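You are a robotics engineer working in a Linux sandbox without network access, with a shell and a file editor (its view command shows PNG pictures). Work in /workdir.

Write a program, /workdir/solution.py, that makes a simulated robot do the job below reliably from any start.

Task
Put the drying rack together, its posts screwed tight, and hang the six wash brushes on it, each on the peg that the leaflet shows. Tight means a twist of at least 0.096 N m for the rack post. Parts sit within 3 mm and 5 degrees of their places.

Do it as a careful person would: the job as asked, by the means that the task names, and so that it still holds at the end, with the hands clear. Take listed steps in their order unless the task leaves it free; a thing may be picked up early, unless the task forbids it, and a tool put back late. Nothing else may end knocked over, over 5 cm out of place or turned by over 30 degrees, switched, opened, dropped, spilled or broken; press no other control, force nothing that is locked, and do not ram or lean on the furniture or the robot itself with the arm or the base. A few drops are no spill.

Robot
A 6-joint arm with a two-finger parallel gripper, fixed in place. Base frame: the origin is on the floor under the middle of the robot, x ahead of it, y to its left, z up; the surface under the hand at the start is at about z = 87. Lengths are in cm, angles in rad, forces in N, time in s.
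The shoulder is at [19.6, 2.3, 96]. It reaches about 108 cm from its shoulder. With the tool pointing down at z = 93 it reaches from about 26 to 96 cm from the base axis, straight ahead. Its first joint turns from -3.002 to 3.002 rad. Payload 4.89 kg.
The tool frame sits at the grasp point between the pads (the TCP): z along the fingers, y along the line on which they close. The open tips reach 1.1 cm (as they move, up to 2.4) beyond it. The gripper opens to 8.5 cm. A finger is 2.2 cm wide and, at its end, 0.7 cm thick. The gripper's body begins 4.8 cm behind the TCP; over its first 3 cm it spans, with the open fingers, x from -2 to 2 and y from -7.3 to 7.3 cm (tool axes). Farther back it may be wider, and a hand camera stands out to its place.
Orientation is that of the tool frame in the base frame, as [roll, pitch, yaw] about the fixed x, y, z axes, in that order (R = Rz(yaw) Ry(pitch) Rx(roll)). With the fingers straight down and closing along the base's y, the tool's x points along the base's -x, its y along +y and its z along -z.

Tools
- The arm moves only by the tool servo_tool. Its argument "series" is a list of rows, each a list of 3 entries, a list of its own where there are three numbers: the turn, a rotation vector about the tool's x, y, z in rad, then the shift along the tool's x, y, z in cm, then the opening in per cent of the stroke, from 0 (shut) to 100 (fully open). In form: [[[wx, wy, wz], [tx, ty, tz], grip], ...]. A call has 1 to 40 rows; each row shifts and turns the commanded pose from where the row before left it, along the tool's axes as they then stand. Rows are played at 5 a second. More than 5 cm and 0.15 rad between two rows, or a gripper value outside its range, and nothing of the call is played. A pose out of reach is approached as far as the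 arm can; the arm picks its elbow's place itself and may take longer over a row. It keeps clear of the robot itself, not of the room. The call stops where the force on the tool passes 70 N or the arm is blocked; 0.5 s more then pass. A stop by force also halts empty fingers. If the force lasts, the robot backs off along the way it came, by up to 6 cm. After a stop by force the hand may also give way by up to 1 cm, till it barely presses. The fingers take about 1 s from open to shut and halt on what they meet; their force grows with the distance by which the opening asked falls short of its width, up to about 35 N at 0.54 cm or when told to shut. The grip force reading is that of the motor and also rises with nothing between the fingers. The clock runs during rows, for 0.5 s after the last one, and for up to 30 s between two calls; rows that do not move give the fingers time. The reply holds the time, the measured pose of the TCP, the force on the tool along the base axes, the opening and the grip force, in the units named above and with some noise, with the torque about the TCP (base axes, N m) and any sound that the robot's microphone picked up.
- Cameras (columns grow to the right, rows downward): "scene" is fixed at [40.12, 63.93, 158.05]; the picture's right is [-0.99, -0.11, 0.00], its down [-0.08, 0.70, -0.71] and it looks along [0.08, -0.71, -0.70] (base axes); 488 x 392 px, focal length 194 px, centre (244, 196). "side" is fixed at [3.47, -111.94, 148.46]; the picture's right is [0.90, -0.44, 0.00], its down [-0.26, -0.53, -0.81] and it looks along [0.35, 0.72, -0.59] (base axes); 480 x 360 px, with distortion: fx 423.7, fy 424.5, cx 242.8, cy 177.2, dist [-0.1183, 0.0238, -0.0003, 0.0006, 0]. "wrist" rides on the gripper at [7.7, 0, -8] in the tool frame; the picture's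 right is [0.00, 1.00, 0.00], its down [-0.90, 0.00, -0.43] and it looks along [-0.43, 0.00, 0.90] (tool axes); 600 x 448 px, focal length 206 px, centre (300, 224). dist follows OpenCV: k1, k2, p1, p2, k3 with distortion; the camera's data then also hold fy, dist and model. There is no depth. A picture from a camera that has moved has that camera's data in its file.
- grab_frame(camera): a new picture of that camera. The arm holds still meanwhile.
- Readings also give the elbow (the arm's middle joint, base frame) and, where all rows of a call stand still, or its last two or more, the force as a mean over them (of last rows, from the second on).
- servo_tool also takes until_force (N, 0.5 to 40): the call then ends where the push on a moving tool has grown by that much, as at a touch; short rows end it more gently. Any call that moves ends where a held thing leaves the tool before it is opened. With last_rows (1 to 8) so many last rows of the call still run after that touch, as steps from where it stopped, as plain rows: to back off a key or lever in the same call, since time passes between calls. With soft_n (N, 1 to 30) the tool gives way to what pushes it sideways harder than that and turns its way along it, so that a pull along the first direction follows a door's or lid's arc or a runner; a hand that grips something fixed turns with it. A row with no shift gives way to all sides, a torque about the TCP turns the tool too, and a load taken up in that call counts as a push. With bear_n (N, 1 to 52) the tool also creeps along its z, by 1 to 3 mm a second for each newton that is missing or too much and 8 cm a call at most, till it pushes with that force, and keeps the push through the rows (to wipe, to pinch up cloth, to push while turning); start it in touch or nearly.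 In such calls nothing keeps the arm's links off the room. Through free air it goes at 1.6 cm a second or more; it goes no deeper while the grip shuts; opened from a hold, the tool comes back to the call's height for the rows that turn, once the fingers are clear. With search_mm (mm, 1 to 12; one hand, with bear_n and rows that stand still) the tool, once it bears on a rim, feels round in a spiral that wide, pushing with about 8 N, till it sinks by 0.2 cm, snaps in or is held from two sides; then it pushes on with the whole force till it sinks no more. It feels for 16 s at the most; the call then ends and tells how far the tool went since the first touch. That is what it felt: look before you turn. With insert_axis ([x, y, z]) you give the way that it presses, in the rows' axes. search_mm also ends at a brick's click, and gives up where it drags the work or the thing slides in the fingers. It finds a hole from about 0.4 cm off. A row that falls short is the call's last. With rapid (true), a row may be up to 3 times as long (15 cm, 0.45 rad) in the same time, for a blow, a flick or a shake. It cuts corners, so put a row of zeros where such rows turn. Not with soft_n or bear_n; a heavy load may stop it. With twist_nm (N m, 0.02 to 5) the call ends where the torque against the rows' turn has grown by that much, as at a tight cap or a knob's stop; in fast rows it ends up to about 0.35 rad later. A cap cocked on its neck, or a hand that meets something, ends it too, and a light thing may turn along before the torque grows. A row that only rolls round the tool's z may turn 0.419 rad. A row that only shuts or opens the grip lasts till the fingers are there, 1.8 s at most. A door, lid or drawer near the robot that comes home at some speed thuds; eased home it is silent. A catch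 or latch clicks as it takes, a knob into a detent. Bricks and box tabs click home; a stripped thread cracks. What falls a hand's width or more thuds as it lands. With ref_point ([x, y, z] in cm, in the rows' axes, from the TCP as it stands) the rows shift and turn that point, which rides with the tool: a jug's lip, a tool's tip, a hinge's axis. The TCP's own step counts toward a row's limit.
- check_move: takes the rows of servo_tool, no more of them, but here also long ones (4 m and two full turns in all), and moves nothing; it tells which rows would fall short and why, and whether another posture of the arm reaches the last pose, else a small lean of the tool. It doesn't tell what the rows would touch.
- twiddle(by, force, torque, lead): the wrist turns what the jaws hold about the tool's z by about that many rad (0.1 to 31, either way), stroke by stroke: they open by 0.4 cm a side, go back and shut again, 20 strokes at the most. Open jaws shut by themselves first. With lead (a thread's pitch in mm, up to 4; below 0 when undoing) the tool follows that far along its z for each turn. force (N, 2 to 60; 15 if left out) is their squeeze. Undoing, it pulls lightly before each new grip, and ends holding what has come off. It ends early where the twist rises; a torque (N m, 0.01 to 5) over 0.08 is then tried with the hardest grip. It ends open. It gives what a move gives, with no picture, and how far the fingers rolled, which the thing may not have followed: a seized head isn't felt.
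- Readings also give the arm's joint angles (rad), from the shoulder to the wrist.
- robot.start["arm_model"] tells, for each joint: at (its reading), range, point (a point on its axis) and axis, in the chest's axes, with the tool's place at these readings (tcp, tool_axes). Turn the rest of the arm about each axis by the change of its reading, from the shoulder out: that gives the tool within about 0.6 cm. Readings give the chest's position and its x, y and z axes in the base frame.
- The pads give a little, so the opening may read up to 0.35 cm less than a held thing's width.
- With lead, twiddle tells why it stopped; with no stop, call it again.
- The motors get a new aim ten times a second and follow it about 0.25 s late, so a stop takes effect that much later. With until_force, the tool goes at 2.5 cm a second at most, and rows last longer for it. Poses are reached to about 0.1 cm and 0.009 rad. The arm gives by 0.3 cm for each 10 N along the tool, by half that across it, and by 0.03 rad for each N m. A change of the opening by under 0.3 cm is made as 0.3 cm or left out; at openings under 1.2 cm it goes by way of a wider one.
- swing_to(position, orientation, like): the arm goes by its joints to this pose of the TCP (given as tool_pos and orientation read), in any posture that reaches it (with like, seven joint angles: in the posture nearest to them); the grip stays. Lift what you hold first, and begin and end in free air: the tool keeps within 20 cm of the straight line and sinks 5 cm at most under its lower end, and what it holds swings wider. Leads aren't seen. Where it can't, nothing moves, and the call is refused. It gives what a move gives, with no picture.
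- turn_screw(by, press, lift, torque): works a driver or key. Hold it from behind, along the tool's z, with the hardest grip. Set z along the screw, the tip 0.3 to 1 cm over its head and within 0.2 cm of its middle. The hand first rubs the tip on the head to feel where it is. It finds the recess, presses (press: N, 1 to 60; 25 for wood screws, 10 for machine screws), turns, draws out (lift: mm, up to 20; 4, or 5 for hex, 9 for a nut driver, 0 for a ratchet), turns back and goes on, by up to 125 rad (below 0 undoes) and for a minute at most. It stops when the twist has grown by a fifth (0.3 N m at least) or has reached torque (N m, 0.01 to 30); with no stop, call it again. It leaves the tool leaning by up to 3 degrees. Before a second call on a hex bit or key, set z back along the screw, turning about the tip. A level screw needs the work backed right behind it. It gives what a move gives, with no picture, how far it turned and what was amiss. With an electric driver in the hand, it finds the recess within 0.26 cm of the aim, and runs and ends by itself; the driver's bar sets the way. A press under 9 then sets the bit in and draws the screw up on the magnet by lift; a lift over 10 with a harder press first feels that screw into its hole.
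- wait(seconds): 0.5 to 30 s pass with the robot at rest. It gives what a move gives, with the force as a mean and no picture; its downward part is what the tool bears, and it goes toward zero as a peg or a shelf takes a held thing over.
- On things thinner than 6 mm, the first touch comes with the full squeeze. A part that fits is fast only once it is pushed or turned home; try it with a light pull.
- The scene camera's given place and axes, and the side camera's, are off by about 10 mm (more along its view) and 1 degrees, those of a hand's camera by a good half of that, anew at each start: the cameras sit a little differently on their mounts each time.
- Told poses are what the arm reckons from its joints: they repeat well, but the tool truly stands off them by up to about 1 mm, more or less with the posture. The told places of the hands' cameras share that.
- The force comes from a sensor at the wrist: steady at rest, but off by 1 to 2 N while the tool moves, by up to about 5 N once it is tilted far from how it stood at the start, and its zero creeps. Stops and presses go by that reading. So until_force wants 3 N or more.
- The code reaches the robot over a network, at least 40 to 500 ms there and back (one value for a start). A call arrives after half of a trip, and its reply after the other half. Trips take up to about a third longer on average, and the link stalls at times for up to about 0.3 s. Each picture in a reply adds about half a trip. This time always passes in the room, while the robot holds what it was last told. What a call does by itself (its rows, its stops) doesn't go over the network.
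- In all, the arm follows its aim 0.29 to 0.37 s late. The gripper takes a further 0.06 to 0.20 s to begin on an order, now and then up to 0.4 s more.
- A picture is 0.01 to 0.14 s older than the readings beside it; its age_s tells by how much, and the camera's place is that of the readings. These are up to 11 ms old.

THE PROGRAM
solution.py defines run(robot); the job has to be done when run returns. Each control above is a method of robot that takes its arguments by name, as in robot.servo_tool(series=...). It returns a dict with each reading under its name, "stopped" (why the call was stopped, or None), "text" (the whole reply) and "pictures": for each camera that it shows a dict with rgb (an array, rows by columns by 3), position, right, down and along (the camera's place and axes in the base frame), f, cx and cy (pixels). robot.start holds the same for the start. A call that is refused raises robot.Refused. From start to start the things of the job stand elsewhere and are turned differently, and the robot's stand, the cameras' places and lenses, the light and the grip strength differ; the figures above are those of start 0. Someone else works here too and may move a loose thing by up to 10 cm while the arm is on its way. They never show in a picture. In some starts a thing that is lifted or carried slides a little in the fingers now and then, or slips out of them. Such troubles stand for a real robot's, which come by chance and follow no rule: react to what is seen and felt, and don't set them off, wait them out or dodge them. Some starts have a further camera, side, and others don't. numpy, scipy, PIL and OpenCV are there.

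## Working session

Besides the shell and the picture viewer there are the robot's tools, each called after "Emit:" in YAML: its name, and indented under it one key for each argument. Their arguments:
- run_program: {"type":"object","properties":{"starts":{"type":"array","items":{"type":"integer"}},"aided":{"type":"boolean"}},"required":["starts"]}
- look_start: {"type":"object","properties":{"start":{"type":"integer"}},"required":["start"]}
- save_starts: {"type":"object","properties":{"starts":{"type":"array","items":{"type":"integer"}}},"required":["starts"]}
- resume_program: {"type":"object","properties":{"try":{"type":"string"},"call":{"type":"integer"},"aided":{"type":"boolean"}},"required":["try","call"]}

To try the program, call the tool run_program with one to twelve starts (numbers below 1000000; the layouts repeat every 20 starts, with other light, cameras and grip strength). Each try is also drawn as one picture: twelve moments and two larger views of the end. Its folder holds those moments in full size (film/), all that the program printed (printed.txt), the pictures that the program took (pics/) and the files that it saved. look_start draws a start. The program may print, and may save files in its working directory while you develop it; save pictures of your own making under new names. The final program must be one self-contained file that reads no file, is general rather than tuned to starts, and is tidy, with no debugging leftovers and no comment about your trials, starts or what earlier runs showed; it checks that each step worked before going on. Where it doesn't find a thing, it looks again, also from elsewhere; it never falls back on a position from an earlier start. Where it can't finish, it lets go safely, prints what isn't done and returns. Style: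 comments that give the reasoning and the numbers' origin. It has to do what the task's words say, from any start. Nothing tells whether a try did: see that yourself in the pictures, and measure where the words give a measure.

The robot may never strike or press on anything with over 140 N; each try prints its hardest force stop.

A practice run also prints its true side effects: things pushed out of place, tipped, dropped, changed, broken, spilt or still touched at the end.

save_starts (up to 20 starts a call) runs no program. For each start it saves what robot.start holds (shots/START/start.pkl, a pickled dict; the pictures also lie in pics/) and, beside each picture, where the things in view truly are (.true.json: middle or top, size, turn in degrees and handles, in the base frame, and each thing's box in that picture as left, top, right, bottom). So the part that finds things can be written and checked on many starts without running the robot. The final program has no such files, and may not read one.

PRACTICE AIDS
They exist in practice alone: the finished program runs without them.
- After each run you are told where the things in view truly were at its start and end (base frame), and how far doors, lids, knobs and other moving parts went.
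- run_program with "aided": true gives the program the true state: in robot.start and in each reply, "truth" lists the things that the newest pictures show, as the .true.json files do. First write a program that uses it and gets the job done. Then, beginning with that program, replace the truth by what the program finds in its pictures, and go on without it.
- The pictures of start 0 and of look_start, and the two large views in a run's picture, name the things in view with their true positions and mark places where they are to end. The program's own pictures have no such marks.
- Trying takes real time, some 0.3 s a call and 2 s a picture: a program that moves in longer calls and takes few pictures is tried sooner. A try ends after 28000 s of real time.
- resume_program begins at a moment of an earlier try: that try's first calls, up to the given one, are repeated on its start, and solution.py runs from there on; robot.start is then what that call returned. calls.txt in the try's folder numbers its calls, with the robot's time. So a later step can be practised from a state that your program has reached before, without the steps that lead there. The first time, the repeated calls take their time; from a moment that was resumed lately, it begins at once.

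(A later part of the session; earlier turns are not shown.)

Emit:
run_program:
  starts: [464,465,466,467,468,469,470,471,472,473,474,475]

```text
start 464: the program ran to its end; ended at 720 s after 263 calls; force stops 0; side effects: none; picture: runs/081_start464/film.png
truly, at the start (base frame, cm): drying rack base middle [47.4, -58.2, 88.6], turned -85.0 degrees; drip dish middle [37.1, -51.6, 87.8], turned -91.0 degrees; drip dish middle [36.5, -64.7, 87.8], turned -98.0 degrees; peg rail middle [26.8, -62.0, 87.8], turned -97.0 degrees; red wash brush middle [33.2, -29.7, 88.5], turned -80.0 degrees; yellow wash brush middle [31.3, -17.6, 88.5], turned -80.0 degrees; green wash brush middle [34.9, -37.7, 88.5], turned -80.0 degrees; blue wash brush middle [32.4, -21.5, 88.5], turned -80.0 degrees; white wash brush middle [34.6, -33.6, 88.5], turned -80.0 degrees; black wash brush middle [33.5, -25.5, 88.5], turned -80.0 degrees; rack post middle [50.1, -23.7, 97.6], turned -106.0 degrees; rack post middle [48.4, -29.9, 97.6], turned -106.0 degrees; brush rest middle [34.0, -27.5, 87.6], turned -80.0 degrees; post holder middle [49.3, -26.8, 88.1], turned -106.0 degrees; art cupboard drawer middle [42.7, -50.0, 73.9], slid to 0.0 (shut 0.0, open 44.5); dropper middle [40.0, -78.0, 87.7], turned -160.0 degrees
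truly, at the end (base frame, cm): drying rack base middle [47.5, -58.2, 88.6], turned -85.0 degrees; drip dish middle [45.3, -52.6, 89.1], turned -85.0 degrees; drip dish middle [46.3, -64.1, 89.1], turned -85.0 degrees; peg rail middle [48.4, -58.1, 106.6], turned -85.0 degrees; red wash brush middle [46.3, -48.7, 99.6], turned -85.0 degrees; yellow wash brush middle [46.6, -52.5, 99.8], turned -85.0 degrees; green wash brush middle [46.9, -56.3, 100.0], turned -85.0 degrees; blue wash brush middle [47.3, -60.0, 100.2], turned -85.0 degrees; white wash brush middle [47.7, -63.9, 100.4], turned -85.0 degrees; black wash brush middle [48.0, -67.6, 100.6], turned -85.0 degrees; rack post middle [49.3, -50.4, 98.4], turned 82.0 degrees; rack post middle [50.6, -65.5, 98.4], turned 84.0 degrees; drying rack leaflet middle [66.4, -57.1, 100.3], turned -92.0 degrees; dropper middle [40.0, -78.0, 87.7], turned -160.0 degrees; brush rest middle [34.0, -27.5, 87.6], turned -80.0 degrees; lid middle [62.0, -24.0, 103.7], turned -180.0 degrees
truly, parts that move: art cupboard drawer slides from 0 (shut) to 445 (open) mm: 0 at the start, 0 to 0 on the way, 0 at the end
The rack is built, and the brushes hang on it.

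start 465: the program ran to its end; ended at 797 s after 290 calls; force stops 0; side effects: none; picture: runs/081_start465/film.png
truly, at the start (base frame, cm): drying rack base middle [43.4, -64.3, 88.6], turned 80.0 degrees; drip dish middle [31.3, -56.3, 87.8], turned -100.0 degrees; drip dish middle [31.0, -71.4, 87.8], turned -89.0 degrees; peg rail middle [22.2, -60.9, 87.8], turned 100.0 degrees; red wash brush middle [27.7, -36.9, 88.5], turned -81.0 degrees; yellow wash brush middle [26.1, -24.7, 88.5], turned -81.0 degrees; green wash brush middle [29.4, -45.0, 88.5], turned -81.0 degrees; blue wash brush middle [27.1, -28.7, 88.5], turned -81.0 degrees; white wash brush middle [29.1, -40.9, 88.5], turned -81.0 degrees; black wash brush middle [28.1, -32.7, 88.5], turned -81.0 degrees; rack post middle [42.8, -28.8, 97.6], turned -96.0 degrees; rack post middle [42.2, -35.2, 97.6], turned -96.0 degrees; brush rest middle [28.6, -34.7, 87.6], turned -81.0 degrees
truly, at the end (base frame, cm): drying rack base middle [42.9, -64.3, 88.6], turned -100.0 degrees; drip dish middle [42.3, -58.3, 89.1], turned -100.0 degrees; drip dish middle [40.3, -69.7, 89.1], turned -100.0 degrees; peg rail middle [43.8, -64.4, 106.6], turned -100.0 degrees; red wash brush middle [44.0, -54.9, 99.6], turned -100.0 degrees; yellow wash brush middle [43.6, -58.6, 99.8], turned -100.0 degrees; green wash brush middle [42.9, -62.4, 100.0], turned -101.0 degrees; blue wash brush middle [42.2, -66.1, 100.2], turned -100.0 degrees; white wash brush middle [41.7, -69.9, 100.4], turned -100.0 degrees; black wash brush middle [40.9, -73.6, 100.6], turned -100.0 degrees; rack post middle [46.7, -57.2, 98.4], turned 81.0 degrees; rack post middle [44.1, -72.2, 98.4], turned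 77.0 degrees; drying rack leaflet middle [62.2, -61.5, 100.3], turned -90.0 degrees; dropper middle [35.0, -83.0, 87.7], turned -160.0 degrees; brush rest middle [28.6, -34.7, 87.6], turned -81.0 degrees; lid middle [57.0, -29.0, 103.7], turned 180.0 degrees
truly, parts that move: art cupboard drawer slides from 0 (shut) to 445 (open) mm: 0 at the start, 0 to 0 on the way, 0 at the end
The rack is built, and the brushes hang on it.

start 466: the program ran to its end; ended at 761 s after 272 calls; force stops 0; side effects: none; picture: runs/081_start466/film.png
truly, at the start (base frame, cm): drying rack base middle [55.6, -58.3, 88.6], turned -92.0 degrees; drip dish middle [39.8, -49.2, 87.8], turned -77.0 degrees; drip dish middle [44.9, -63.1, 87.8], turned -78.0 degrees; peg rail middle [30.7, -56.9, 87.8], turned 95.0 degrees; red wash brush middle [35.3, -30.2, 88.5], turned -95.0 degrees; yellow wash brush middle [36.6, -18.0, 88.5], turned -95.0 degrees; green wash brush middle [34.9, -38.4, 88.5], turned -95.0 degrees; blue wash brush middle [36.6, -22.1, 88.5], turned -95.0 degrees; white wash brush middle [35.7, -34.4, 88.5], turned -95.0 degrees; black wash brush middle [36.6, -26.2, 88.5], turned -95.0 degrees; rack post middle [56.5, -31.5, 97.6], turned -113.0 degrees; rack post middle [54.0, -37.4, 97.6], turned -113.0 degrees; brush rest middle [36.6, -28.3, 87.6], turned -95.0 degrees
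truly, at the end (base frame, cm): drying rack base middle [54.8, -57.4, 88.6], turned -91.0 degrees; drip dish middle [53.3, -51.6, 89.1], turned -91.0 degrees; drip dish middle [52.9, -63.1, 89.1], turned -91.0 degrees; peg rail middle [55.7, -57.5, 106.6], turned -91.0 degrees; red wash brush middle [54.5, -47.9, 99.6], turned -91.0 degrees; yellow wash brush middle [54.5, -51.7, 99.8], turned -92.0 degrees; green wash brush middle [54.4, -55.5, 100.0], turned -92.0 degrees; blue wash brush middle [54.4, -59.3, 100.2], turned -92.0 degrees; white wash brush middle [54.4, -63.1, 100.4], turned -91.0 degrees; black wash brush middle [54.1, -67.0, 100.6], turned -92.0 degrees; rack post middle [57.5, -49.9, 98.4], turned 66.0 degrees; rack post middle [57.1, -65.1, 98.4], turned 71.0 degrees; drying rack leaflet middle [72.3, -56.5, 100.3], turned -90.0 degrees; post holder middle [55.3, -34.5, 88.1], turned -113.0 degrees; dropper middle [45.0, -78.0, 87.7], turned -160.0 degrees; lid middle [67.0, -24.0, 103.7], turned -180.0 degrees
truly, parts that move: art cupboard drawer slides from 0 (shut) to 445 (open) mm: 0 at the start, 0 to 0 on the way, 0 at the end
The rack is built, and the brushes hang on it.

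start 467: the program ran to its end; ended at 756 s after 283 calls; force stops 0; side effects: none; picture: runs/081_start467/film.png
truly, at the start (base frame, cm): drying rack base middle [49.3, -67.3, 88.6], turned -91.0 degrees; drip dish middle [36.3, -58.5, 87.8], turned -92.0 degrees; drip dish middle [38.9, -76.2, 87.8], turned -79.0 degrees; peg rail middle [28.8, -64.6, 87.8], turned -88.0 degrees; red wash brush middle [36.6, -39.0, 88.5], turned -87.0 degrees; yellow wash brush middle [36.3, -26.7, 88.5], turned -87.0 degrees; green wash brush middle [37.4, -47.2, 88.5], turned -87.0 degrees; blue wash brush middle [36.9, -30.8, 88.5], turned -87.0 degrees; white wash brush middle [37.6, -43.1, 88.5], turned -87.0 degrees; black wash brush middle [37.4, -34.9, 88.5], turned -87.0 degrees; rack post middle [50.9, -34.5, 97.6], turned -83.0 degrees; rack post middle [51.7, -40.9, 97.6], turned -83.0 degrees
truly, at the end (base frame, cm): drying rack base middle [45.1, -64.4, 88.6], turned -91.0 degrees; drip dish middle [43.5, -58.6, 89.1], turned -91.0 degrees; drip dish middle [43.2, -70.1, 89.1], turned -91.0 degrees; peg rail middle [46.0, -64.4, 106.6], turned -91.0 degrees; red wash brush middle [44.8, -55.0, 99.6], turned -92.0 degrees; yellow wash brush middle [44.8, -58.7, 99.8], turned -91.0 degrees; green wash brush middle [44.8, -62.5, 100.0], turned -91.0 degrees; blue wash brush middle [44.7, -66.4, 100.2], turned -91.0 degrees; white wash brush middle [44.7, -70.1, 100.4], turned -91.0 degrees; black wash brush middle [44.5, -73.9, 100.6], turned -91.0 degrees; rack post middle [47.7, -56.9, 98.4], turned 102.0 degrees; rack post middle [47.4, -72.1, 98.4], turned 101.0 degrees; drying rack leaflet middle [66.8, -63.2, 100.3],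 turned -91.0 degrees; brush rest middle [37.7, -36.9, 87.6], turned -87.0 degrees; lid middle [62.0, -34.0, 103.7], turned 180.0 degrees; post holder middle [51.3, -37.7, 88.1], turned -83.0 degrees
truly, parts that move: art cupboard drawer slides from 0 (shut) to 445 (open) mm: 0 at the start, 0 to 0 on the way, 0 at the end
green brush: the green brush has to be taken another way
The rack is built, and the brushes hang on it.

start 468: the program ran to its end; ended at 819 s after 267 calls; force stops 0; side effects: none; picture: runs/081_start468/film.png
truly, at the start (base frame, cm): drying rack base middle [49.8, -53.7, 88.6], turned -91.0 degrees; drip dish middle [38.0, -46.0, 87.8], turned -81.0 degrees; drip dish middle [37.2, -60.0, 87.8], turned -60.0 degrees; peg rail middle [26.8, -54.3, 87.8], turned -85.0 degrees; red wash brush middle [33.6, -28.1, 88.5], turned -87.0 degrees; yellow wash brush middle [33.1, -15.8, 88.5], turned -87.0 degrees; green wash brush middle [34.5, -36.2, 88.5], turned -87.0 degrees; blue wash brush middle [33.7, -19.8, 88.5], turned -87.0 degrees; white wash brush middle [34.6, -32.1, 88.5], turned -87.0 degrees; black wash brush middle [34.3, -23.9, 88.5], turned -87.0 degrees; rack post middle [46.8, -26.0, 97.6], turned -79.0 degrees; rack post middle [48.0, -32.2, 97.6], turned -79.0 degrees; brush rest middle [34.7, -25.9, 87.6], turned -87.0 degrees; post holder middle [47.4, -29.1, 88.1], turned -79.0 degrees; lid middle [62.0, -24.0, 103.7], turned -180.0 degrees; art cupboard drawer middle [42.7, -50.0, 73.9], slid to 0.0 (shut 0.0, open 44.5)
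truly, at the end (base frame, cm): drying rack base middle [49.8, -53.7, 88.6], turned -91.0 degrees; drip dish middle [48.3, -47.8, 89.1], turned -91.0 degrees; drip dish middle [48.0, -59.5, 89.1], turned -91.0 degrees; peg rail middle [50.7, -53.8, 106.6], turned -91.0 degrees; red wash brush middle [49.7, -44.2, 99.6], turned -91.0 degrees; yellow wash brush middle [49.6, -48.0, 99.8], turned -90.0 degrees; green wash brush middle [49.5, -51.9, 100.0], turned -91.0 degrees; blue wash brush middle [49.5, -55.6, 100.2], turned -91.0 degrees; white wash brush middle [49.5, -59.5, 100.4], turned -91.0 degrees; black wash brush middle [49.4, -63.3, 100.6], turned -91.0 degrees; rack post middle [52.5, -46.2, 98.4], turned 100.0 degrees; rack post middle [52.2, -61.4, 98.4], turned 102.0 degrees; drying rack leaflet middle [66.5, -56.5, 100.3], turned -91.0 degrees; lid middle [62.0, -24.0, 103.7], turned -180.0 degrees; post holder middle [47.4, -29.1, 88.1], turned -79.0 degrees; dropper middle [40.0, -78.0, 87.7], turned -160.0 degrees
truly, parts that move: art cupboard drawer slides from 0 (shut) to 445 (open) mm: 0 at the start, 0 to 0 on the way, 0 at the end
right dish: the fingers met something 0.5 cm before the dish
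The rack is built, and the brushes hang on it.

start 469: the program ran to its end; ended at 820 s after 283 calls; force stops 0; side effects: none; picture: runs/081_start469/film.png
truly, at the start (base frame, cm): drying rack base middle [35.3, -63.2, 88.6], turned -134.0 degrees; drip dish middle [34.9, -47.2, 87.8], turned -117.0 degrees; drip dish middle [24.7, -56.1, 87.8], turned -126.0 degrees; peg rail middle [21.4, -45.6, 87.8], turned -125.0 degrees; red wash brush middle [43.0, -30.0, 88.5], turned -134.0 degrees; yellow wash brush middle [51.6, -21.3, 88.5], turned -134.0 degrees; green wash brush middle [37.6, -36.2, 88.5], turned -134.0 degrees; blue wash brush middle [49.1, -24.5, 88.5], turned -134.0 degrees; white wash brush middle [40.7, -33.5, 88.5], turned -134.0 degrees; black wash brush middle [46.5, -27.7, 88.5], turned -134.0 degrees; rack post middle [51.1, -44.6, 97.6], turned -105.0 degrees; rack post middle [49.4, -50.8, 97.6], turned -105.0 degrees; dropper middle [15.6, -69.3, 87.7], turned 155.0 degrees; post holder middle [50.3, -47.7, 88.1], turned -105.0 degrees; brush rest middle [45.3, -29.4, 87.6], turned -134.0 degrees; drying rack leaflet middle [48.9, -73.9, 100.3], turned -134.0 degrees
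truly, at the end (base frame, cm): drying rack base middle [35.3, -63.2, 88.6], turned -134.0 degrees; drip dish middle [38.2, -57.9, 89.1], turned -134.0 degrees; drip dish middle [30.1, -66.3, 89.1], turned -134.0 degrees; peg rail middle [36.0, -63.9, 106.6], turned -134.0 degrees; red wash brush middle [41.8, -56.2, 99.6], turned -134.0 degrees; yellow wash brush middle [39.0, -59.0, 99.8], turned -134.0 degrees; green wash brush middle [36.5, -61.7, 100.0], turned -134.0 degrees; blue wash brush middle [33.8, -64.5, 100.3], turned -134.0 degrees; white wash brush middle [31.1, -67.2, 100.4], turned -134.0 degrees; black wash brush middle [28.4, -69.8, 100.7], turned -134.0 degrees; rack post middle [42.4, -59.5, 98.4], turned 31.0 degrees; rack post middle [31.8, -70.4, 98.4], turned 35.0 degrees; drying rack leaflet middle [48.9, -73.9, 100.3], turned -134.0 degrees; post holder middle [50.3, -47.7, 88.1], turned -105.0 degrees; dropper middle [15.6, -69.3, 87.7], turned 155.0 degrees; lid middle [69.3, -46.7, 103.7], turned 135.0 degrees
truly, parts that move: art cupboard drawer slides from 0 (shut) to 445 (open) mm: 0 at the start, 0 to 0 on the way, 0 at the end
left dish: it slipped out of the fingers
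left dish: the fingers shut to 3.6 cm on the dish
The rack is built, and the brushes hang on it.

start 470: the program ran to its end; ended at 713 s after 257 calls; force stops 0; side effects: none; picture: runs/081_start470/film.png
truly, at the start (base frame, cm): drying rack base middle [78.5, -29.7, 88.6], turned -92.0 degrees; drip dish middle [65.8, -17.3, 87.8], turned -89.0 degrees; drip dish middle [66.3, -36.5, 87.8], turned 86.0 degrees; peg rail middle [57.9, -29.9, 87.8], turned -85.0 degrees; red wash brush middle [63.0, 1.4, 88.5], turned -88.0 degrees; yellow wash brush middle [62.8, 13.7, 88.5], turned -88.0 degrees; green wash brush middle [63.7, -6.8, 88.5], turned -88.0 degrees; blue wash brush middle [63.4, 9.6, 88.5], turned -88.0 degrees; white wash brush middle [64.0, -2.7, 88.5], turned -88.0 degrees; black wash brush middle [63.9, 5.5, 88.5], turned -88.0 degrees; rack post middle [80.2, 5.5, 97.6], turned -122.0 degrees; rack post middle [76.9, 0.1, 97.6], turned -122.0 degrees; brush rest middle [64.2, 3.5, 87.6], turned -88.0 degrees; post holder middle [78.5, 2.8, 88.1], turned -122.0 degrees; lid middle [92.0, 6.0, 103.7], turned 180.0 degrees; glass storage jar middle [92.0, 6.0, 95.2], turned 180.0 degrees
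truly, at the end (base frame, cm): drying rack base middle [78.5, -29.7, 88.6], turned -92.0 degrees; drip dish middle [77.0, -23.9, 89.1], turned -92.0 degrees; drip dish middle [76.6, -35.5, 89.1], turned 88.0 degrees; peg rail middle [79.4, -29.8, 106.6], turned -92.0 degrees; red wash brush middle [78.4, -20.2, 99.6], turned -92.0 degrees; yellow wash brush middle [78.4, -24.0, 99.8], turned -92.0 degrees; green wash brush middle [78.3, -27.7, 100.0], turned -92.0 degrees; blue wash brush middle [78.0, -31.6, 100.2], turned -94.0 degrees; white wash brush middle [78.0, -35.3, 100.4], turned -92.0 degrees; black wash brush middle [77.7, -39.2, 100.6], turned -92.0 degrees; rack post middle [81.3, -22.2, 98.4], turned 65.0 degrees; rack post middle [80.6, -37.4, 98.4], turned 58.0 degrees; drying rack leaflet middle [96.0, -24.3, 100.3], turned -88.0 degrees; dropper middle [70.0, -48.0, 87.7], turned -160.0 degrees; lid middle [92.0, 6.0, 103.7], turned 180.0 degrees; post holder middle [78.5, 2.8, 88.1], turned -122.0 degrees
truly, parts that move: art cupboard drawer slides from 0 (shut) to 445 (open) mm: 0 at the start, 0 to 0 on the way, 0 at the end
The rack is built, and the brushes hang on it.

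start 471: the program ran to its end; ended at 855 s after 296 calls; force stops 0; side effects: none; picture: runs/081_start471/film.png
truly, at the start (base frame, cm): drying rack base middle [78.8, -24.4, 88.6], turned 97.0 degrees; drip dish middle [67.7, -20.5, 87.8], turned -87.0 degrees; drip dish middle [67.6, -36.4, 87.8], turned -90.0 degrees; peg rail middle [57.9, -25.9, 87.8], turned -100.0 degrees; red wash brush middle [60.5, 0.9, 88.5], turned -84.0 degrees; yellow wash brush middle [59.5, 13.2, 88.5], turned -84.0 degrees; green wash brush middle [61.7, -7.2, 88.5], turned -84.0 degrees; blue wash brush middle [60.3, 9.1, 88.5], turned -84.0 degrees; white wash brush middle [61.7, -3.1, 88.5], turned -84.0 degrees; black wash brush middle [61.1, 5.1, 88.5], turned -84.0 degrees; rack post middle [76.3, 3.3, 97.6], turned -94.0 degrees; rack post middle [75.9, -3.1, 97.6], turned -94.0 degrees
truly, at the end (base frame, cm): drying rack base middle [78.2, -24.4, 88.6], turned -83.0 degrees; drip dish middle [75.8, -18.8, 89.1], turned -83.0 degrees; drip dish middle [77.2, -30.4, 89.1], turned -83.0 degrees; peg rail middle [79.1, -24.3, 106.6], turned -83.0 degrees; red wash brush middle [76.8, -15.0, 99.6], turned -83.0 degrees; yellow wash brush middle [77.2, -18.8, 99.8], turned -83.0 degrees; green wash brush middle [77.7, -22.6, 100.0], turned -83.0 degrees; blue wash brush middle [78.1, -26.4, 100.2], turned -83.0 degrees; white wash brush middle [78.6, -30.1, 100.4], turned -83.0 degrees; black wash brush middle [78.8, -33.9, 100.6], turned -82.0 degrees; rack post middle [79.8, -16.6, 98.4], turned 96.0 degrees; rack post middle [81.6, -31.7, 98.4], turned 93.0 degrees; drying rack leaflet middle [97.3, -26.5, 100.3], turned -90.0 degrees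; post holder middle [76.1, 0.1, 88.1], turned -94.0 degrees; lid middle [92.0, 6.0, 103.7], turned 180.0 degrees; brush rest middle [61.5, 3.1, 87.6], turned -84.0 degrees
truly, parts that move: art cupboard drawer slides from 0 (shut) to 445 (open) mm: 0 at the start, 0 to 0 on the way, 0 at the end
green brush: it slipped out of the fingers
The rack is built, and the brushes hang on it.

start 472: the program ran to its end; ended at 734 s after 250 calls; force stops 0; side effects: none; picture: runs/081_start472/film.png
truly, at the start (base frame, cm): drying rack base middle [38.0, -68.4, 88.6], turned -137.0 degrees; drip dish middle [36.2, -53.5, 87.8], turned 28.0 degrees; drip dish middle [24.1, -65.8, 87.8], turned -129.0 degrees; peg rail middle [24.3, -48.7, 87.8], turned 56.0 degrees; red wash brush middle [46.8, -35.9, 88.5], turned -127.0 degrees; yellow wash brush middle [54.4, -26.2, 88.5], turned -127.0 degrees; green wash brush middle [42.2, -42.7, 88.5], turned -127.0 degrees; blue wash brush middle [52.2, -29.7, 88.5], turned -127.0 degrees; white wash brush middle [45.0, -39.7, 88.5], turned -127.0 degrees; black wash brush middle [50.1, -33.3, 88.5], turned -127.0 degrees; rack post middle [56.7, -46.0, 97.6], turned -109.0 degrees; rack post middle [54.6, -52.0, 97.6], turned -109.0 degrees; brush rest middle [49.0, -35.0, 87.6], turned -127.0 degrees; post holder middle [55.6, -49.0, 88.1], turned -109.0 degrees; lid middle [69.3, -53.7, 103.7], turned 135.0 degrees
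truly, at the end (base frame, cm): drying rack base middle [38.0, -68.4, 88.6], turned -137.0 degrees; drip dish middle [41.1, -63.1, 89.1], turned 43.0 degrees; drip dish middle [32.7, -71.1, 89.1], turned -137.0 degrees; peg rail middle [38.7, -69.0, 106.6], turned -137.0 degrees; red wash brush middle [44.7, -61.5, 99.6], turned -137.0 degrees; yellow wash brush middle [42.0, -64.4, 99.8], turned -137.0 degrees; green wash brush middle [39.2, -66.9, 100.0], turned -137.0 degrees; blue wash brush middle [36.4, -69.3, 100.2], turned -137.0 degrees; white wash brush middle [33.7, -72.1, 100.4], turned -137.0 degrees; black wash brush middle [30.8, -74.4, 100.6], turned -136.0 degrees; rack post middle [45.3, -65.0, 98.4], turned 26.0 degrees; rack post middle [34.2, -75.4, 98.4], turned 24.0 degrees; drying rack leaflet middle [50.0, -80.4, 100.3], turned -135.0 degrees; post holder middle [55.6, -49.0, 88.1], turned -109.0 degrees; lid middle [69.3, -53.7, 103.7], turned 135.0 degrees; dropper middle [15.6, -76.4, 87.7], turned 155.0 degrees
truly, parts that move: art cupboard drawer slides from 0 (shut) to 445 (open) mm: 0 at the start, 0 to 0 on the way, 0 at the end
The rack is built, and the brushes hang on it.

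start 473: the program ran to its end; ended at 709 s after 257 calls; force stops 0; side effects: none; picture: runs/081_start473/film.png
truly, at the start (base frame, cm): drying rack base middle [47.8, -51.3, 88.6], turned -91.0 degrees; drip dish middle [37.1, -49.8, 87.8], turned -111.0 degrees; drip dish middle [37.9, -64.9, 87.8], turned -86.0 degrees; peg rail middle [26.9, -55.7, 87.8], turned 81.0 degrees; red wash brush middle [33.8, -27.1, 88.5], turned -91.0 degrees; yellow wash brush middle [34.3, -14.8, 88.5], turned -91.0 degrees; green wash brush middle [34.0, -35.3, 88.5], turned -91.0 degrees; blue wash brush middle [34.6, -19.0, 88.5], turned -91.0 degrees; white wash brush middle [34.5, -31.3, 88.5], turned -91.0 degrees; black wash brush middle [34.9, -23.1, 88.5], turned -91.0 degrees; rack post middle [48.8, -25.0, 97.6], turned -86.0 degrees; rack post middle [49.3, -31.4, 97.6], turned -86.0 degrees; lid middle [62.0, -24.0, 103.7], turned -180.0 degrees; glass storage jar middle [62.0, -24.0, 95.2], turned -180.0 degrees; post holder middle [49.0, -28.2, 88.1], turned -86.0 degrees; brush rest middle [35.0, -25.1, 87.6], turned -91.0 degrees
truly, at the end (base frame, cm): drying rack base middle [47.8, -51.2, 88.6], turned -91.0 degrees; drip dish middle [46.2, -45.4, 89.1], turned -91.0 degrees; drip dish middle [45.9, -56.9, 89.1], turned -91.0 degrees; peg rail middle [48.7, -51.2, 106.6], turned -91.0 degrees; red wash brush middle [47.6, -41.7, 99.6], turned -91.0 degrees; yellow wash brush middle [47.4, -45.5, 99.8], turned -91.0 degrees; green wash brush middle [47.4, -49.2, 100.1], turned -91.0 degrees; blue wash brush middle [47.3, -53.1, 100.2], turned -91.0 degrees; white wash brush middle [47.4, -56.8, 100.4], turned -91.0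 degrees; black wash brush middle [47.1, -60.7, 100.6], turned -92.0 degrees; rack post middle [50.4, -43.7, 98.4], turned 97.0 degrees; rack post middle [50.1, -58.9, 98.4], turned 93.0 degrees; drying rack leaflet middle [65.2, -57.0, 100.3], turned -90.0 degrees; lid middle [62.0, -24.0, 103.7], turned -180.0 degrees; post holder middle [49.0, -28.2, 88.1], turned -86.0 degrees; brush rest middle [35.0, -25.1, 87.6], turned -91.0 degrees
truly, parts that move: art cupboard drawer slides from 0 (shut) to 445 (open) mm: 0 at the start, 0 to 0 on the way, 0 at the end
The rack is built, and the brushes hang on it.

start 474: the program ran to its end; ended at 796 s after 269 calls; force stops 0; side effects: none; picture: runs/081_start474/film.png
truly, at the start (base frame, cm): drying rack base middle [47.5, -65.2, 88.6], turned -85.0 degrees; drip dish middle [35.8, -55.7, 87.8], turned -91.0 degrees; drip dish middle [37.2, -68.4, 87.8], turned -90.0 degrees; peg rail middle [28.0, -63.4, 87.8], turned -91.0 degrees; red wash brush middle [31.5, -35.2, 88.5], turned -100.0 degrees; yellow wash brush middle [33.9, -23.2, 88.5], turned -100.0 degrees; green wash brush middle [30.4, -43.4, 88.5], turned -100.0 degrees; blue wash brush middle [33.5, -27.3, 88.5], turned -100.0 degrees; white wash brush middle [31.5, -39.4, 88.5], turned -100.0 degrees; black wash brush middle [33.2, -31.4, 88.5], turned -100.0 degrees; rack post middle [45.0, -37.1, 97.6], turned -90.0 degrees; rack post middle [45.0, -43.5, 97.6], turned -90.0 degrees
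truly, at the end (base frame, cm): drying rack base middle [46.2, -63.6, 88.6], turned -86.0 degrees; drip dish middle [44.0, -57.9, 89.1], turned -86.0 degrees; drip dish middle [44.9, -69.4, 89.1], turned -86.0 degrees; peg rail middle [47.1, -63.5, 106.6], turned -86.0 degrees; red wash brush middle [45.2, -54.1, 99.6], turned -85.0 degrees; yellow wash brush middle [45.5, -57.9, 99.8], turned -86.0 degrees; green wash brush middle [45.8, -61.7, 100.0], turned -85.0 degrees; blue wash brush middle [46.1, -65.4, 100.2], turned -85.0 degrees; white wash brush middle [46.3, -69.3, 100.4], turned -86.0 degrees; black wash brush middle [46.5, -73.0, 100.6], turned -86.0 degrees; rack post middle [48.1, -55.8, 98.4], turned 95.0 degrees; rack post middle [49.2, -70.9, 98.4], turned 101.0 degrees; drying rack leaflet middle [67.1, -61.6, 100.3], turned -90.0 degrees; post holder middle [45.0, -40.3, 88.1], turned -90.0 degrees; dropper middle [40.0, -83.0, 87.7], turned -160.0 degrees; brush rest middle [33.0, -33.4, 87.6], turned -100.0 degrees
truly, parts that move: art cupboard drawer slides from 0 (shut) to 445 (open) mm: 0 at the start, 0 to 0 on the way, 0 at the end
The rack is built, and the brushes hang on it.

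start 475: the program ran to its end; ended at 695 s after 250 calls; force stops 0; side effects: none; picture: runs/081_start475/film.png
truly, at the start (base frame, cm): drying rack base middle [43.4, -63.8, 88.6], turned -77.0 degrees; drip dish middle [29.1, -56.2, 87.8], turned -92.0 degrees; drip dish middle [31.9, -69.3, 87.8], turned -85.0 degrees; peg rail middle [21.6, -60.4, 87.8], turned -92.0 degrees; red wash brush middle [24.7, -32.9, 88.5], turned -90.0 degrees; yellow wash brush middle [24.9, -20.6, 88.5], turned -90.0 degrees; green wash brush middle [25.1, -41.1, 88.5], turned -90.0 degrees; blue wash brush middle [25.3, -24.7, 88.5], turned -90.0 degrees; white wash brush middle [25.5, -37.0, 88.5], turned -90.0 degrees; black wash brush middle [25.7, -28.8, 88.5], turned -90.0 degrees; rack post middle [42.6, -36.9, 97.6], turned -61.0 degrees; rack post middle [45.7, -42.5, 97.6], turned -61.0 degrees; brush rest middle [25.9, -30.8, 87.6], turned -90.0 degrees; dropper middle [35.0, -83.0, 87.7], turned -160.0 degrees; post holder middle [44.2, -39.7, 88.1], turned -61.0 degrees
truly, at the end (base frame, cm): drying rack base middle [43.4, -63.7, 88.6], turned -77.0 degrees; drip dish middle [40.5, -58.5, 89.1], turned -77.0 degrees; drip dish middle [43.1, -69.7, 89.1], turned -77.0 degrees; peg rail middle [44.3, -63.5, 106.6], turned -77.0 degrees; red wash brush middle [40.8, -54.5, 99.6], turned -76.0 degrees; yellow wash brush middle [41.8, -58.2, 99.8], turned -76.0 degrees; green wash brush middle [42.7, -61.9, 100.0], turned -77.0 degrees; blue wash brush middle [43.5, -65.6, 100.2], turned -77.0 degrees; white wash brush middle [44.5, -69.4, 100.4], turned -77.0 degrees; black wash brush middle [45.2, -73.0, 100.6], turned -77.0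 degrees; rack post middle [44.1, -55.7, 98.4], turned 138.0 degrees; rack post middle [47.6, -70.5, 98.4], turned 137.0 degrees; drying rack leaflet middle [62.3, -61.5, 100.3], turned -90.0 degrees; dropper middle [35.0, -83.0, 87.7], turned -160.0 degrees; post holder middle [44.2, -39.7, 88.1], turned -61.0 degrees; lid middle [57.0, -29.0, 103.7], turned -180.0 degrees
The rack is built, and the brushes hang on it.
```

```bash
cd /workdir/tools && sed -n 1,40p t96.py | cut -c1-220; head -c 700 t100.py
```

```text
import sys,numpy as np
sys.path.insert(0,'/workdir/my')
import final_056 as S
np.set_printoptions(precision=2,suppress=True,linewidth=200)
# base; dishes; rail; six brushes; posts  (x y z yaw)
R={
345:"43.0 -64.2 88.6 -99;42.3 -58.3 89.1 -99;40.4 -69.7 89.1 -99;43.9 -64.4 106.6 -99;44.0 -54.8 99.6 -99;43.5 -58.6 99.8 -100;43.1 -62.3 100.0 -99;42.3 -66.1 100.2 -99;41.8 -69.7 100.4 -99;41.0 -73.6 100.6 -99;46.7 -57.
346:"54.8 -57.5 88.6 -92;53.3 -51.7 89.1 -92;53.0 -63.2 89.1 -92;55.7 -57.5 106.6 -92;54.8 -48.0 99.6 -94;54.9 -51.7 99.8 -91;54.6 -55.5 100.0 -93;54.4 -59.4 100.2 -92;54.4 -63.1 100.4 -92;54.2 -66.9 100.6 -91;57.6 -50.0
347:"45.3 -64.3 88.6 -92;43.7 -58.5 89.1 -92;43.3 -70.0 89.1 -92;46.2 -64.4 106.6 -92;45.1 -54.9 99.6 -94;44.8 -58.6 99.8 -89;45.0 -62.5 100.0 -90;44.6 -66.2 100.2 -92;44.7 -70.0 100.4 -91;44.3 -73.9 100.6 -93;48.0 -56.8
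348:"49.9 -53.6 88.6 -90;48.3 -47.9 89.1 -90;48.2 -59.5 89.1 -90;50.8 -53.6 106.6 -90;49.5 -44.2 99.6 -90;49.5 -47.9 99.8 -90;49.6 -51.7 100.0 -90;49.5 -55.6 100.2 -90;49.5 -59.3 100.4 -90;49.2 -63.2 100.6 -91;52.5 -46.1
349:"35.3 -63.2 88.6 -134;38.2 -57.9 89.1 -134;30.1 -66.2 89.1 -134;36.0 -63.8 106.6 -134;41.6 -56.1 99.6 -133;39.0 -58.9 99.8 -135;36.3 -61.5 100.0 -134;33.8 -64.4 100.2 -135;31.1 -67.1 100.4 -134;28.3 -69.8 100.6 -134;
350:"78.5 -29.6 88.6 -93;77.2 -23.7 89.1 -93;76.6 -35.3 89.1 87;79.5 -29.7 106.6 -93;78.7 -20.1 99.6 -93;78.5 -23.9 99.8 -93;78.3 -27.6 100.0 -93;78.3 -31.6 100.2 -93;78.0 -35.2 100.4 -93;77.7 -39.2 100.6 -93;81.4 -22.2 
351:"78.3 -24.4 88.6 -83;75.9 -18.9 89.1 -83;77.4 -30.4 89.1 -83;79.2 -24.3 106.6 -83;76.7 -15.0 99.6 -82;77.3 -18.8 99.8 -83;77.6 -22.6 100.0 -83;78.1 -26.4 100.2 -83;78.7 -30.2 100.4 -83;79.1 -33.9 100.6 -82;79.8 -16.5
352:"38.0 -68.4 88.6 -137;41.2 -63.2 89.1 43;32.6 -71.1 89.1 -137;38.6 -69.1 106.6 -137;44.7 -61.6 99.6 -137;41.9 -64.3 99.8 -137;39.1 -66.8 100.0 -137;36.3 -69.4 100.2 -137;33.6 -72.1 100.4 -137;30.7 -74.6 100.6 -137;45
353:"47.8 -51.3 88.6 -91;46.2 -45.5 89.1 -91;46.0 -57.1 89.1 -91;48.7 -51.3 106.6 -91;47.4 -41.8 99.7 -91;47.4 -45.6 99.9 -91;47.3 -49.3 100.1 -91;47.2 -53.2 100.3 -91;47.3 -57.0 100.5 -91;47.0 -60.8 100.7 -91;50.4 -43.7
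354:"46.1 -63.5 88.6 -85;43.9 -57.9 89.1 -85;45.0 -69.4 89.1 -85;47.0 -63.4 106.6 -85;44.7 -54.1 99.6 -84;45.3 -57.9 99.8 -85;45.7 -61.7 100.0 -85;46.0 -65.5 100.2 -85;46.4 -69.3 100.4 -85;46.5 -73.0 100.6 -85;48.0 -55.7
355:"43.5 -63.7 88.6 -77;40.5 -58.4 89.1 -77;43.1 -69.8 89.1 -77;44.3 -63.5 106.6 -77;40.9 -54.5 99.6 -77;41.9 -58.2 99.8 -77;42.6 -62.0 100.0 -77;43.5 -65.6 100.2 -77;44.4 -69.3 100.4 -77;45.1 -73.2 100.6 -77;44.2 -55.8
356:"47.4 -62.4 88.6 -83;44.9 -56.9 89.1 -83;46.4 -68.4 89.1 -83;48.3 -62.3 106.6 -83;45.7 -53.1 99.6 -82;46.2 -56.8 99.8 -83;46.8 -60.5 100.0 -83;47.2 -64.3 100.2 -82;48.0 -68.1 100.4 -83;47.9 -72.0 100.6 -83;48.9 -54.6
}
def report(R):
  for n,s in R.items():
    a=np.array([[float(x) for x in p.split()] for p in s.split(';')])
    B=S.level(a[0,0],a[0,1],87,np.radians(a[0,3])); B=B@S.pose(-S.BASE.middle*(1,1,0))
    want=[S.apply(T,S.DISH.middle) for T in S.DISH_SEATS]+[S.apply(S.RAIL_SEAT,S.RAIL.middle)]+[S.apply(S.RAIL_SEAT@T,b.middle) for T,b in zip(S.BRUSH_SEATS,S.BRUSHES)]+[S.apply(T,S.POST.middle) for T in S.POST_SEATS]
    e=S.apply(S.inv(B),a[1:,:3])-np.array(want)
    print(n,'dish',np.linalg.norm(e[:2],axis=1),'rail',np.linalg.norm(e[2]).round(2),'posts',np.linalg.norm(e[9:],axis=1),'brush y',e[3:9,1],'z',e[3:9,2].mean().round(2),'max',np.linalg.norm(e[3:9],axis=1).max().round(2)
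if __name__=='__main__': report(R)
from t96 import report
R={
377:"27.0 -67.8 88.6 -144;30.7 -63.1 89.1 -144;21.3 -69.8 89.1 -144;27.5 -68.6 106.6 -144;34.4 -61.8 99.6 -145;31.4 -64.1 99.8 -144;28.4 -66.3 100.0 -144;25.3 -68.7 100.2 -145;22.2 -70.8 100.4 -144;19.0 -72.9 100.6 -145;34.7 -65.4 98.4 0;22.3 -74.3 98.4 0",
378:"48.4 -58.5 88.6 -87;46.4 -52.7 89.1 -87;47.0 -64.3 89.1 -87;49.3 -58.4 106.6 -87;47.5 -49.0 99.6 -87;47.7 -52.8 99.8 -86;47.9 -56.6 100.0 -87;48.2 -60.3 100.2 -87;48.4 -64.1 100.4 -87;48.5 -68.1 100.6 -87;50.5 -50.7 98.4 0;51.3 -65.9 98.4 0",
379:"49.4 -58.6 88.6 -90;47.7 -52.8 89.1 -90;47.8 -64.5 89.1 -89;50.3 -58.6 106.6 -90;49.0 -49.1 99.6 -90;49.0 -52.9 99.8 -89;49.1 -56.7 100.0 -90;48.9 -60.6 100.2 -90
```

View /workdir/runs/081_start471/film.png

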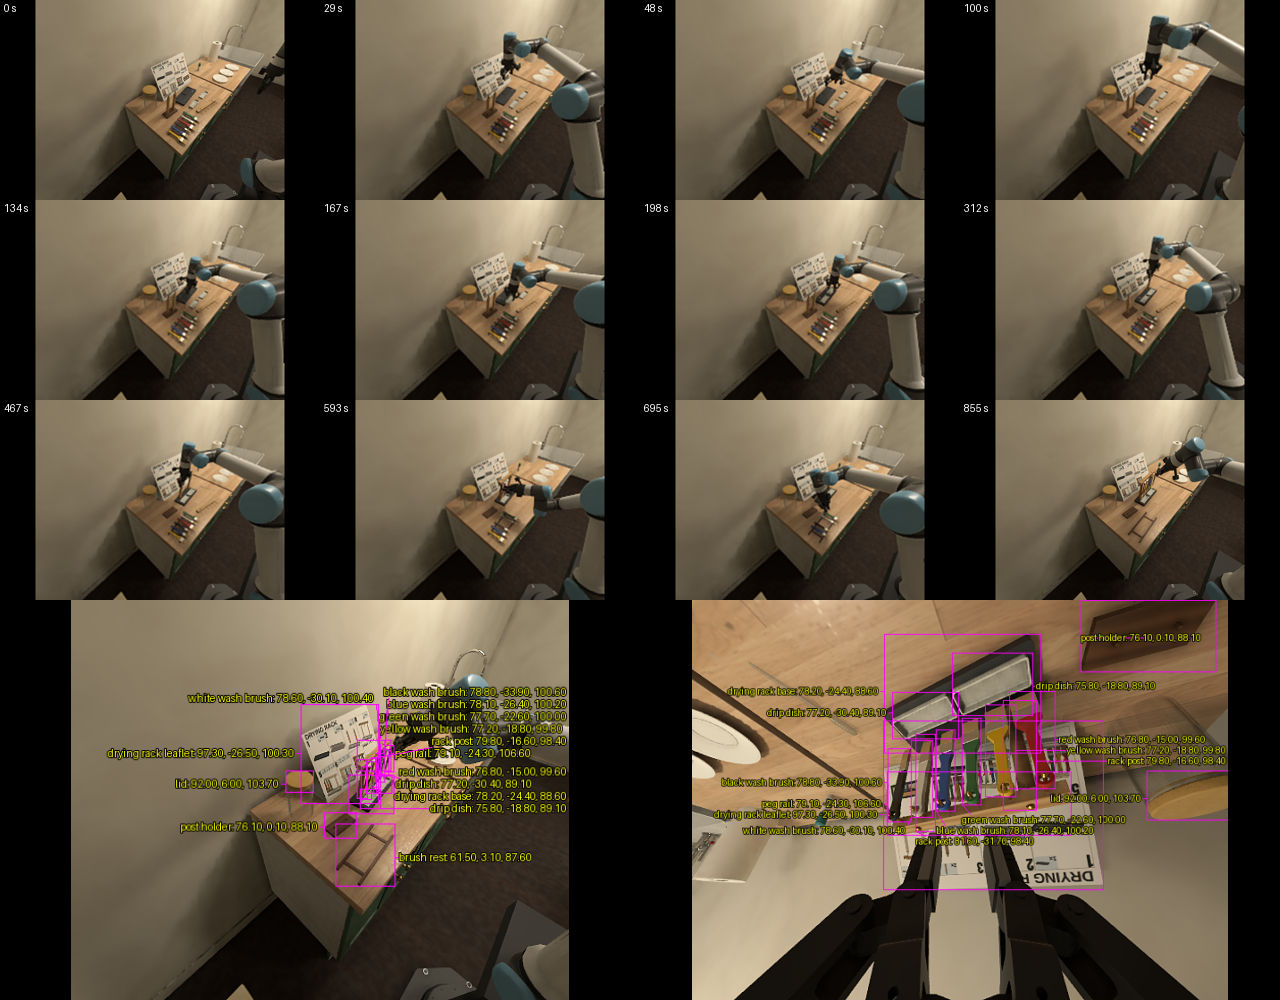

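```bash
cd /workdir && md5sum solution.py my/final_081.py && wc -l solution.py && cat tools/t96.py && ls -d */ && ls
```

```text
57912bb9f22f282076093f2136d696d0  solution.py
57912bb9f22f282076093f2136d696d0  my/final_081.py
2155 solution.py
import sys,numpy as np
sys.path.insert(0,'/workdir/my')
import final_056 as S
np.set_printoptions(precision=2,suppress=True,linewidth=200)
# base; dishes; rail; six brushes; posts  (x y z yaw)
R={
345:"43.0 -64.2 88.6 -99;42.3 -58.3 89.1 -99;40.4 -69.7 89.1 -99;43.9 -64.4 106.6 -99;44.0 -54.8 99.6 -99;43.5 -58.6 99.8 -100;43.1 -62.3 100.0 -99;42.3 -66.1 100.2 -99;41.8 -69.7 100.4 -99;41.0 -73.6 100.6 -99;46.7 -57.1 98.4 0;44.3 -72.1 98.4 0",
346:"54.8 -57.5 88.6 -92;53.3 -51.7 89.1 -92;53.0 -63.2 89.1 -92;55.7 -57.5 106.6 -92;54.8 -48.0 99.6 -94;54.9 -51.7 99.8 -91;54.6 -55.5 100.0 -93;54.4 -59.4 100.2 -92;54.4 -63.1 100.4 -92;54.2 -66.9 100.6 -91;57.6 -50.0 98.4 0;57.1 -65.2 98.4 0",
347:"45.3 -64.3 88.6 -92;43.7 -58.5 89.1 -92;43.3 -70.0 89.1 -92;46.2 -64.4 106.6 -92;45.1 -54.9 99.6 -94;44.8 -58.6 99.8 -89;45.0 -62.5 100.0 -90;44.6 -66.2 100.2 -92;44.7 -70.0 100.4 -91;44.3 -73.9 100.6 -93;48.0 -56.8 98.4 0;47.5 -72.0 98.4 0",
348:"49.9 -53.6 88.6 -90;48.3 -47.9 89.1 -90;48.2 -59.5 89.1 -90;50.8 -53.6 106.6 -90;49.5 -44.2 99.6 -90;49.5 -47.9 99.8 -90;49.6 -51.7 100.0 -90;49.5 -55.6 100.2 -90;49.5 -59.3 100.4 -90;49.2 -63.2 100.6 -91;52.5 -46.1 98.4 0;52.4 -61.3 98.4 0",
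349:"35.3 -63.2 88.6 -134;38.2 -57.9 89.1 -134;30.1 -66.2 89.1 -134;36.0 -63.8 106.6 -134;41.6 -56.1 99.6 -133;39.0 -58.9 99.8 -135;36.3 -61.5 100.0 -134;33.8 -64.4 100.2 -135;31.1 -67.1 100.4 -134;28.3 -69.8 100.6 -134;42.4 -59.5 98.4 0;31.8 -70.4 98.4 0",
350:"78.5 -29.6 88.6 -93;77.2 -23.7 89.1 -93;76.6 -35.3 89.1 87;79.5 -29.7 106.6 -93;78.7 -20.1 99.6 -93;78.5 -23.9 99.8 -93;78.3 -27.6 100.0 -93;78.3 -31.6 100.2 -93;78.0 -35.2 100.4 -93;77.7 -39.2 100.6 -93;81.4 -22.2 98.4 0;80.7 -37.3 98.4 0",
351:"78.3 -24.4 88.6 -83;75.9 -18.9 89.1 -83;77.4 -30.4 89.1 -83;79.2 -24.3 106.6 -83;76.7 -15.0 99.6 -82;77.3 -18.8 99.8 -83;77.6 -22.6 100.0 -83;78.1 -26.4 100.2 -83;78.7 -30.2 100.4 -83;79.1 -33.9 100.6 -82;79.8 -16.5 98.4 0;81.8 -31.6 98.4 0",
352:"38.0 -68.4 88.6 -137;41.2 -63.2 89.1 43;32.6 -71.1 89.1 -137;38.6 -69.1 106.6 -137;44.7 -61.6 99.6 -137;41.9 -64.3 99.8 -137;39.1 -66.8 100.0 -137;36.3 -69.4 100.2 -137;33.6 -72.1 100.4 -137;30.7 -74.6 100.6 -137;45.3 -65.0 98.4 0;34.2 -75.4 98.4 0",
353:"47.8 -51.3 88.6 -91;46.2 -45.5 89.1 -91;46.0 -57.1 89.1 -91;48.7 -51.3 106.6 -91;47.4 -41.8 99.7 -91;47.4 -45.6 99.9 -91;47.3 -49.3 100.1 -91;47.2 -53.2 100.3 -91;47.3 -57.0 100.5 -91;47.0 -60.8 100.7 -91;50.4 -43.7 98.4 0;50.1 -58.9 98.4 0",
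354:"46.1 -63.5 88.6 -85;43.9 -57.9 89.1 -85;45.0 -69.4 89.1 -85;47.0 -63.4 106.6 -85;44.7 -54.1 99.6 -84;45.3 -57.9 99.8 -85;45.7 -61.7 100.0 -85;46.0 -65.5 100.2 -85;46.4 -69.3 100.4 -85;46.5 -73.0 100.6 -85;48.0 -55.7 98.4 0;49.3 -70.9 98.4 0",
355:"43.5 -63.7 88.6 -77;40.5 -58.4 89.1 -77;43.1 -69.8 89.1 -77;44.3 -63.5 106.6 -77;40.9 -54.5 99.6 -77;41.9 -58.2 99.8 -77;42.6 -62.0 100.0 -77;43.5 -65.6 100.2 -77;44.4 -69.3 100.4 -77;45.1 -73.2 100.6 -77;44.2 -55.8 98.4 0;47.6 -70.6 98.4 0",
356:"47.4 -62.4 88.6 -83;44.9 -56.9 89.1 -83;46.4 -68.4 89.1 -83;48.3 -62.3 106.6 -83;45.7 -53.1 99.6 -82;46.2 -56.8 99.8 -83;46.8 -60.5 100.0 -83;47.2 -64.3 100.2 -82;48.0 -68.1 100.4 -83;47.9 -72.0 100.6 -83;48.9 -54.6 98.4 0;50.8 -69.6 98.4 0",
}
def report(R):
  for n,s in R.items():
    a=np.array([[float(x) for x in p.split()] for p in s.split(';')])
    B=S.level(a[0,0],a[0,1],87,np.radians(a[0,3])); B=B@S.pose(-S.BASE.middle*(1,1,0))
    want=[S.apply(T,S.DISH.middle) for T in S.DISH_SEATS]+[S.apply(S.RAIL_SEAT,S.RAIL.middle)]+[S.apply(S.RAIL_SEAT@T,b.middle) for T,b in zip(S.BRUSH_SEATS,S.BRUSHES)]+[S.apply(T,S.POST.middle) for T in S.POST_SEATS]
    e=S.apply(S.inv(B),a[1:,:3])-np.array(want)
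    print(n,'dish',np.linalg.norm(e[:2],axis=1),'rail',np.linalg.norm(e[2]).round(2),'posts',np.linalg.norm(e[9:],axis=1),'brush y',e[3:9,1],'z',e[3:9,2].mean().round(2),'max',np.linalg.norm(e[3:9],axis=1).max().round(2),'yaw',np.abs((a[1:10,3]-a[0,3]+90)%180-90).max())
if __name__=='__main__': report(R)
my/
pics/
runs/
shots/
src/
start0/
tools/
build.sh
dev.sh
my
pics
runs
shots
solution.py
src
start0
tools
```

```bash
cd /workdir && find . -maxdepth 3 -type d -name '*081*' | head -20
```

```text
./my/src_081
./runs/081_start471
./runs/081_start465
./runs/081_start475
./runs/081_start474
./runs/081_start470
./runs/081_start464
./runs/081_start473
./runs/081_start467
./runs/081_start469
./runs/081_start472
./runs/081_start468
./runs/081_start466
```

```bash
cd /workdir && ls -la runs/081_start464 runs/081_start464/film | head -60; cat runs/081_start464/printed.txt | tail -40
```

```text
runs/081_start464:
total 1352
drwxr-xr-x   4 agent agent    4096 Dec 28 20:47 .
drwxr-xr-x 251 agent agent   12288 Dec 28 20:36 ..
-rw-r--r--   1 agent agent    5884 Jan  1  1970 calls.txt
drwxr-xr-x   2 agent agent    4096 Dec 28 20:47 film
-rw-r--r--   1 agent agent 1229058 Jan  1  1970 film.png
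drwxr-xr-x   2 agent agent    4096 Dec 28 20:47 pics
-rw-r--r--   1 agent agent      47 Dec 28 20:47 printed.txt
-rw-r--r--   1 agent agent  112470 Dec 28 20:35 solution.py

runs/081_start464/film:
total 2124
drwxr-xr-x 2 agent agent   4096 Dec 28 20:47 .
drwxr-xr-x 4 agent agent   4096 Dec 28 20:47 ..
-rw-r--r-- 1 agent agent 209045 Jan  1  1970 00_0s.png
-rw-r--r-- 1 agent agent 172215 Jan  1  1970 01_21s.png
-rw-r--r-- 1 agent agent 172163 Jan  1  1970 02_51s.png
-rw-r--r-- 1 agent agent 173624 Jan  1  1970 03_87s.png
-rw-r--r-- 1 agent agent 171934 Jan  1  1970 04_106s.png
-rw-r--r-- 1 agent agent 171991 Jan  1  1970 05_134s.png
-rw-r--r-- 1 agent agent 172862 Jan  1  1970 06_162s.png
-rw-r--r-- 1 agent agent 169854 Jan  1  1970 07_295s.png
-rw-r--r-- 1 agent agent 172443 Jan  1  1970 08_426s.png
-rw-r--r-- 1 agent agent 169153 Jan  1  1970 09_505s.png
-rw-r--r-- 1 agent agent 170314 Jan  1  1970 10_629s.png
-rw-r--r-- 1 agent agent 209486 Jan  1  1970 11_720s.png
The rack is built, and the brushes hang on it.
```

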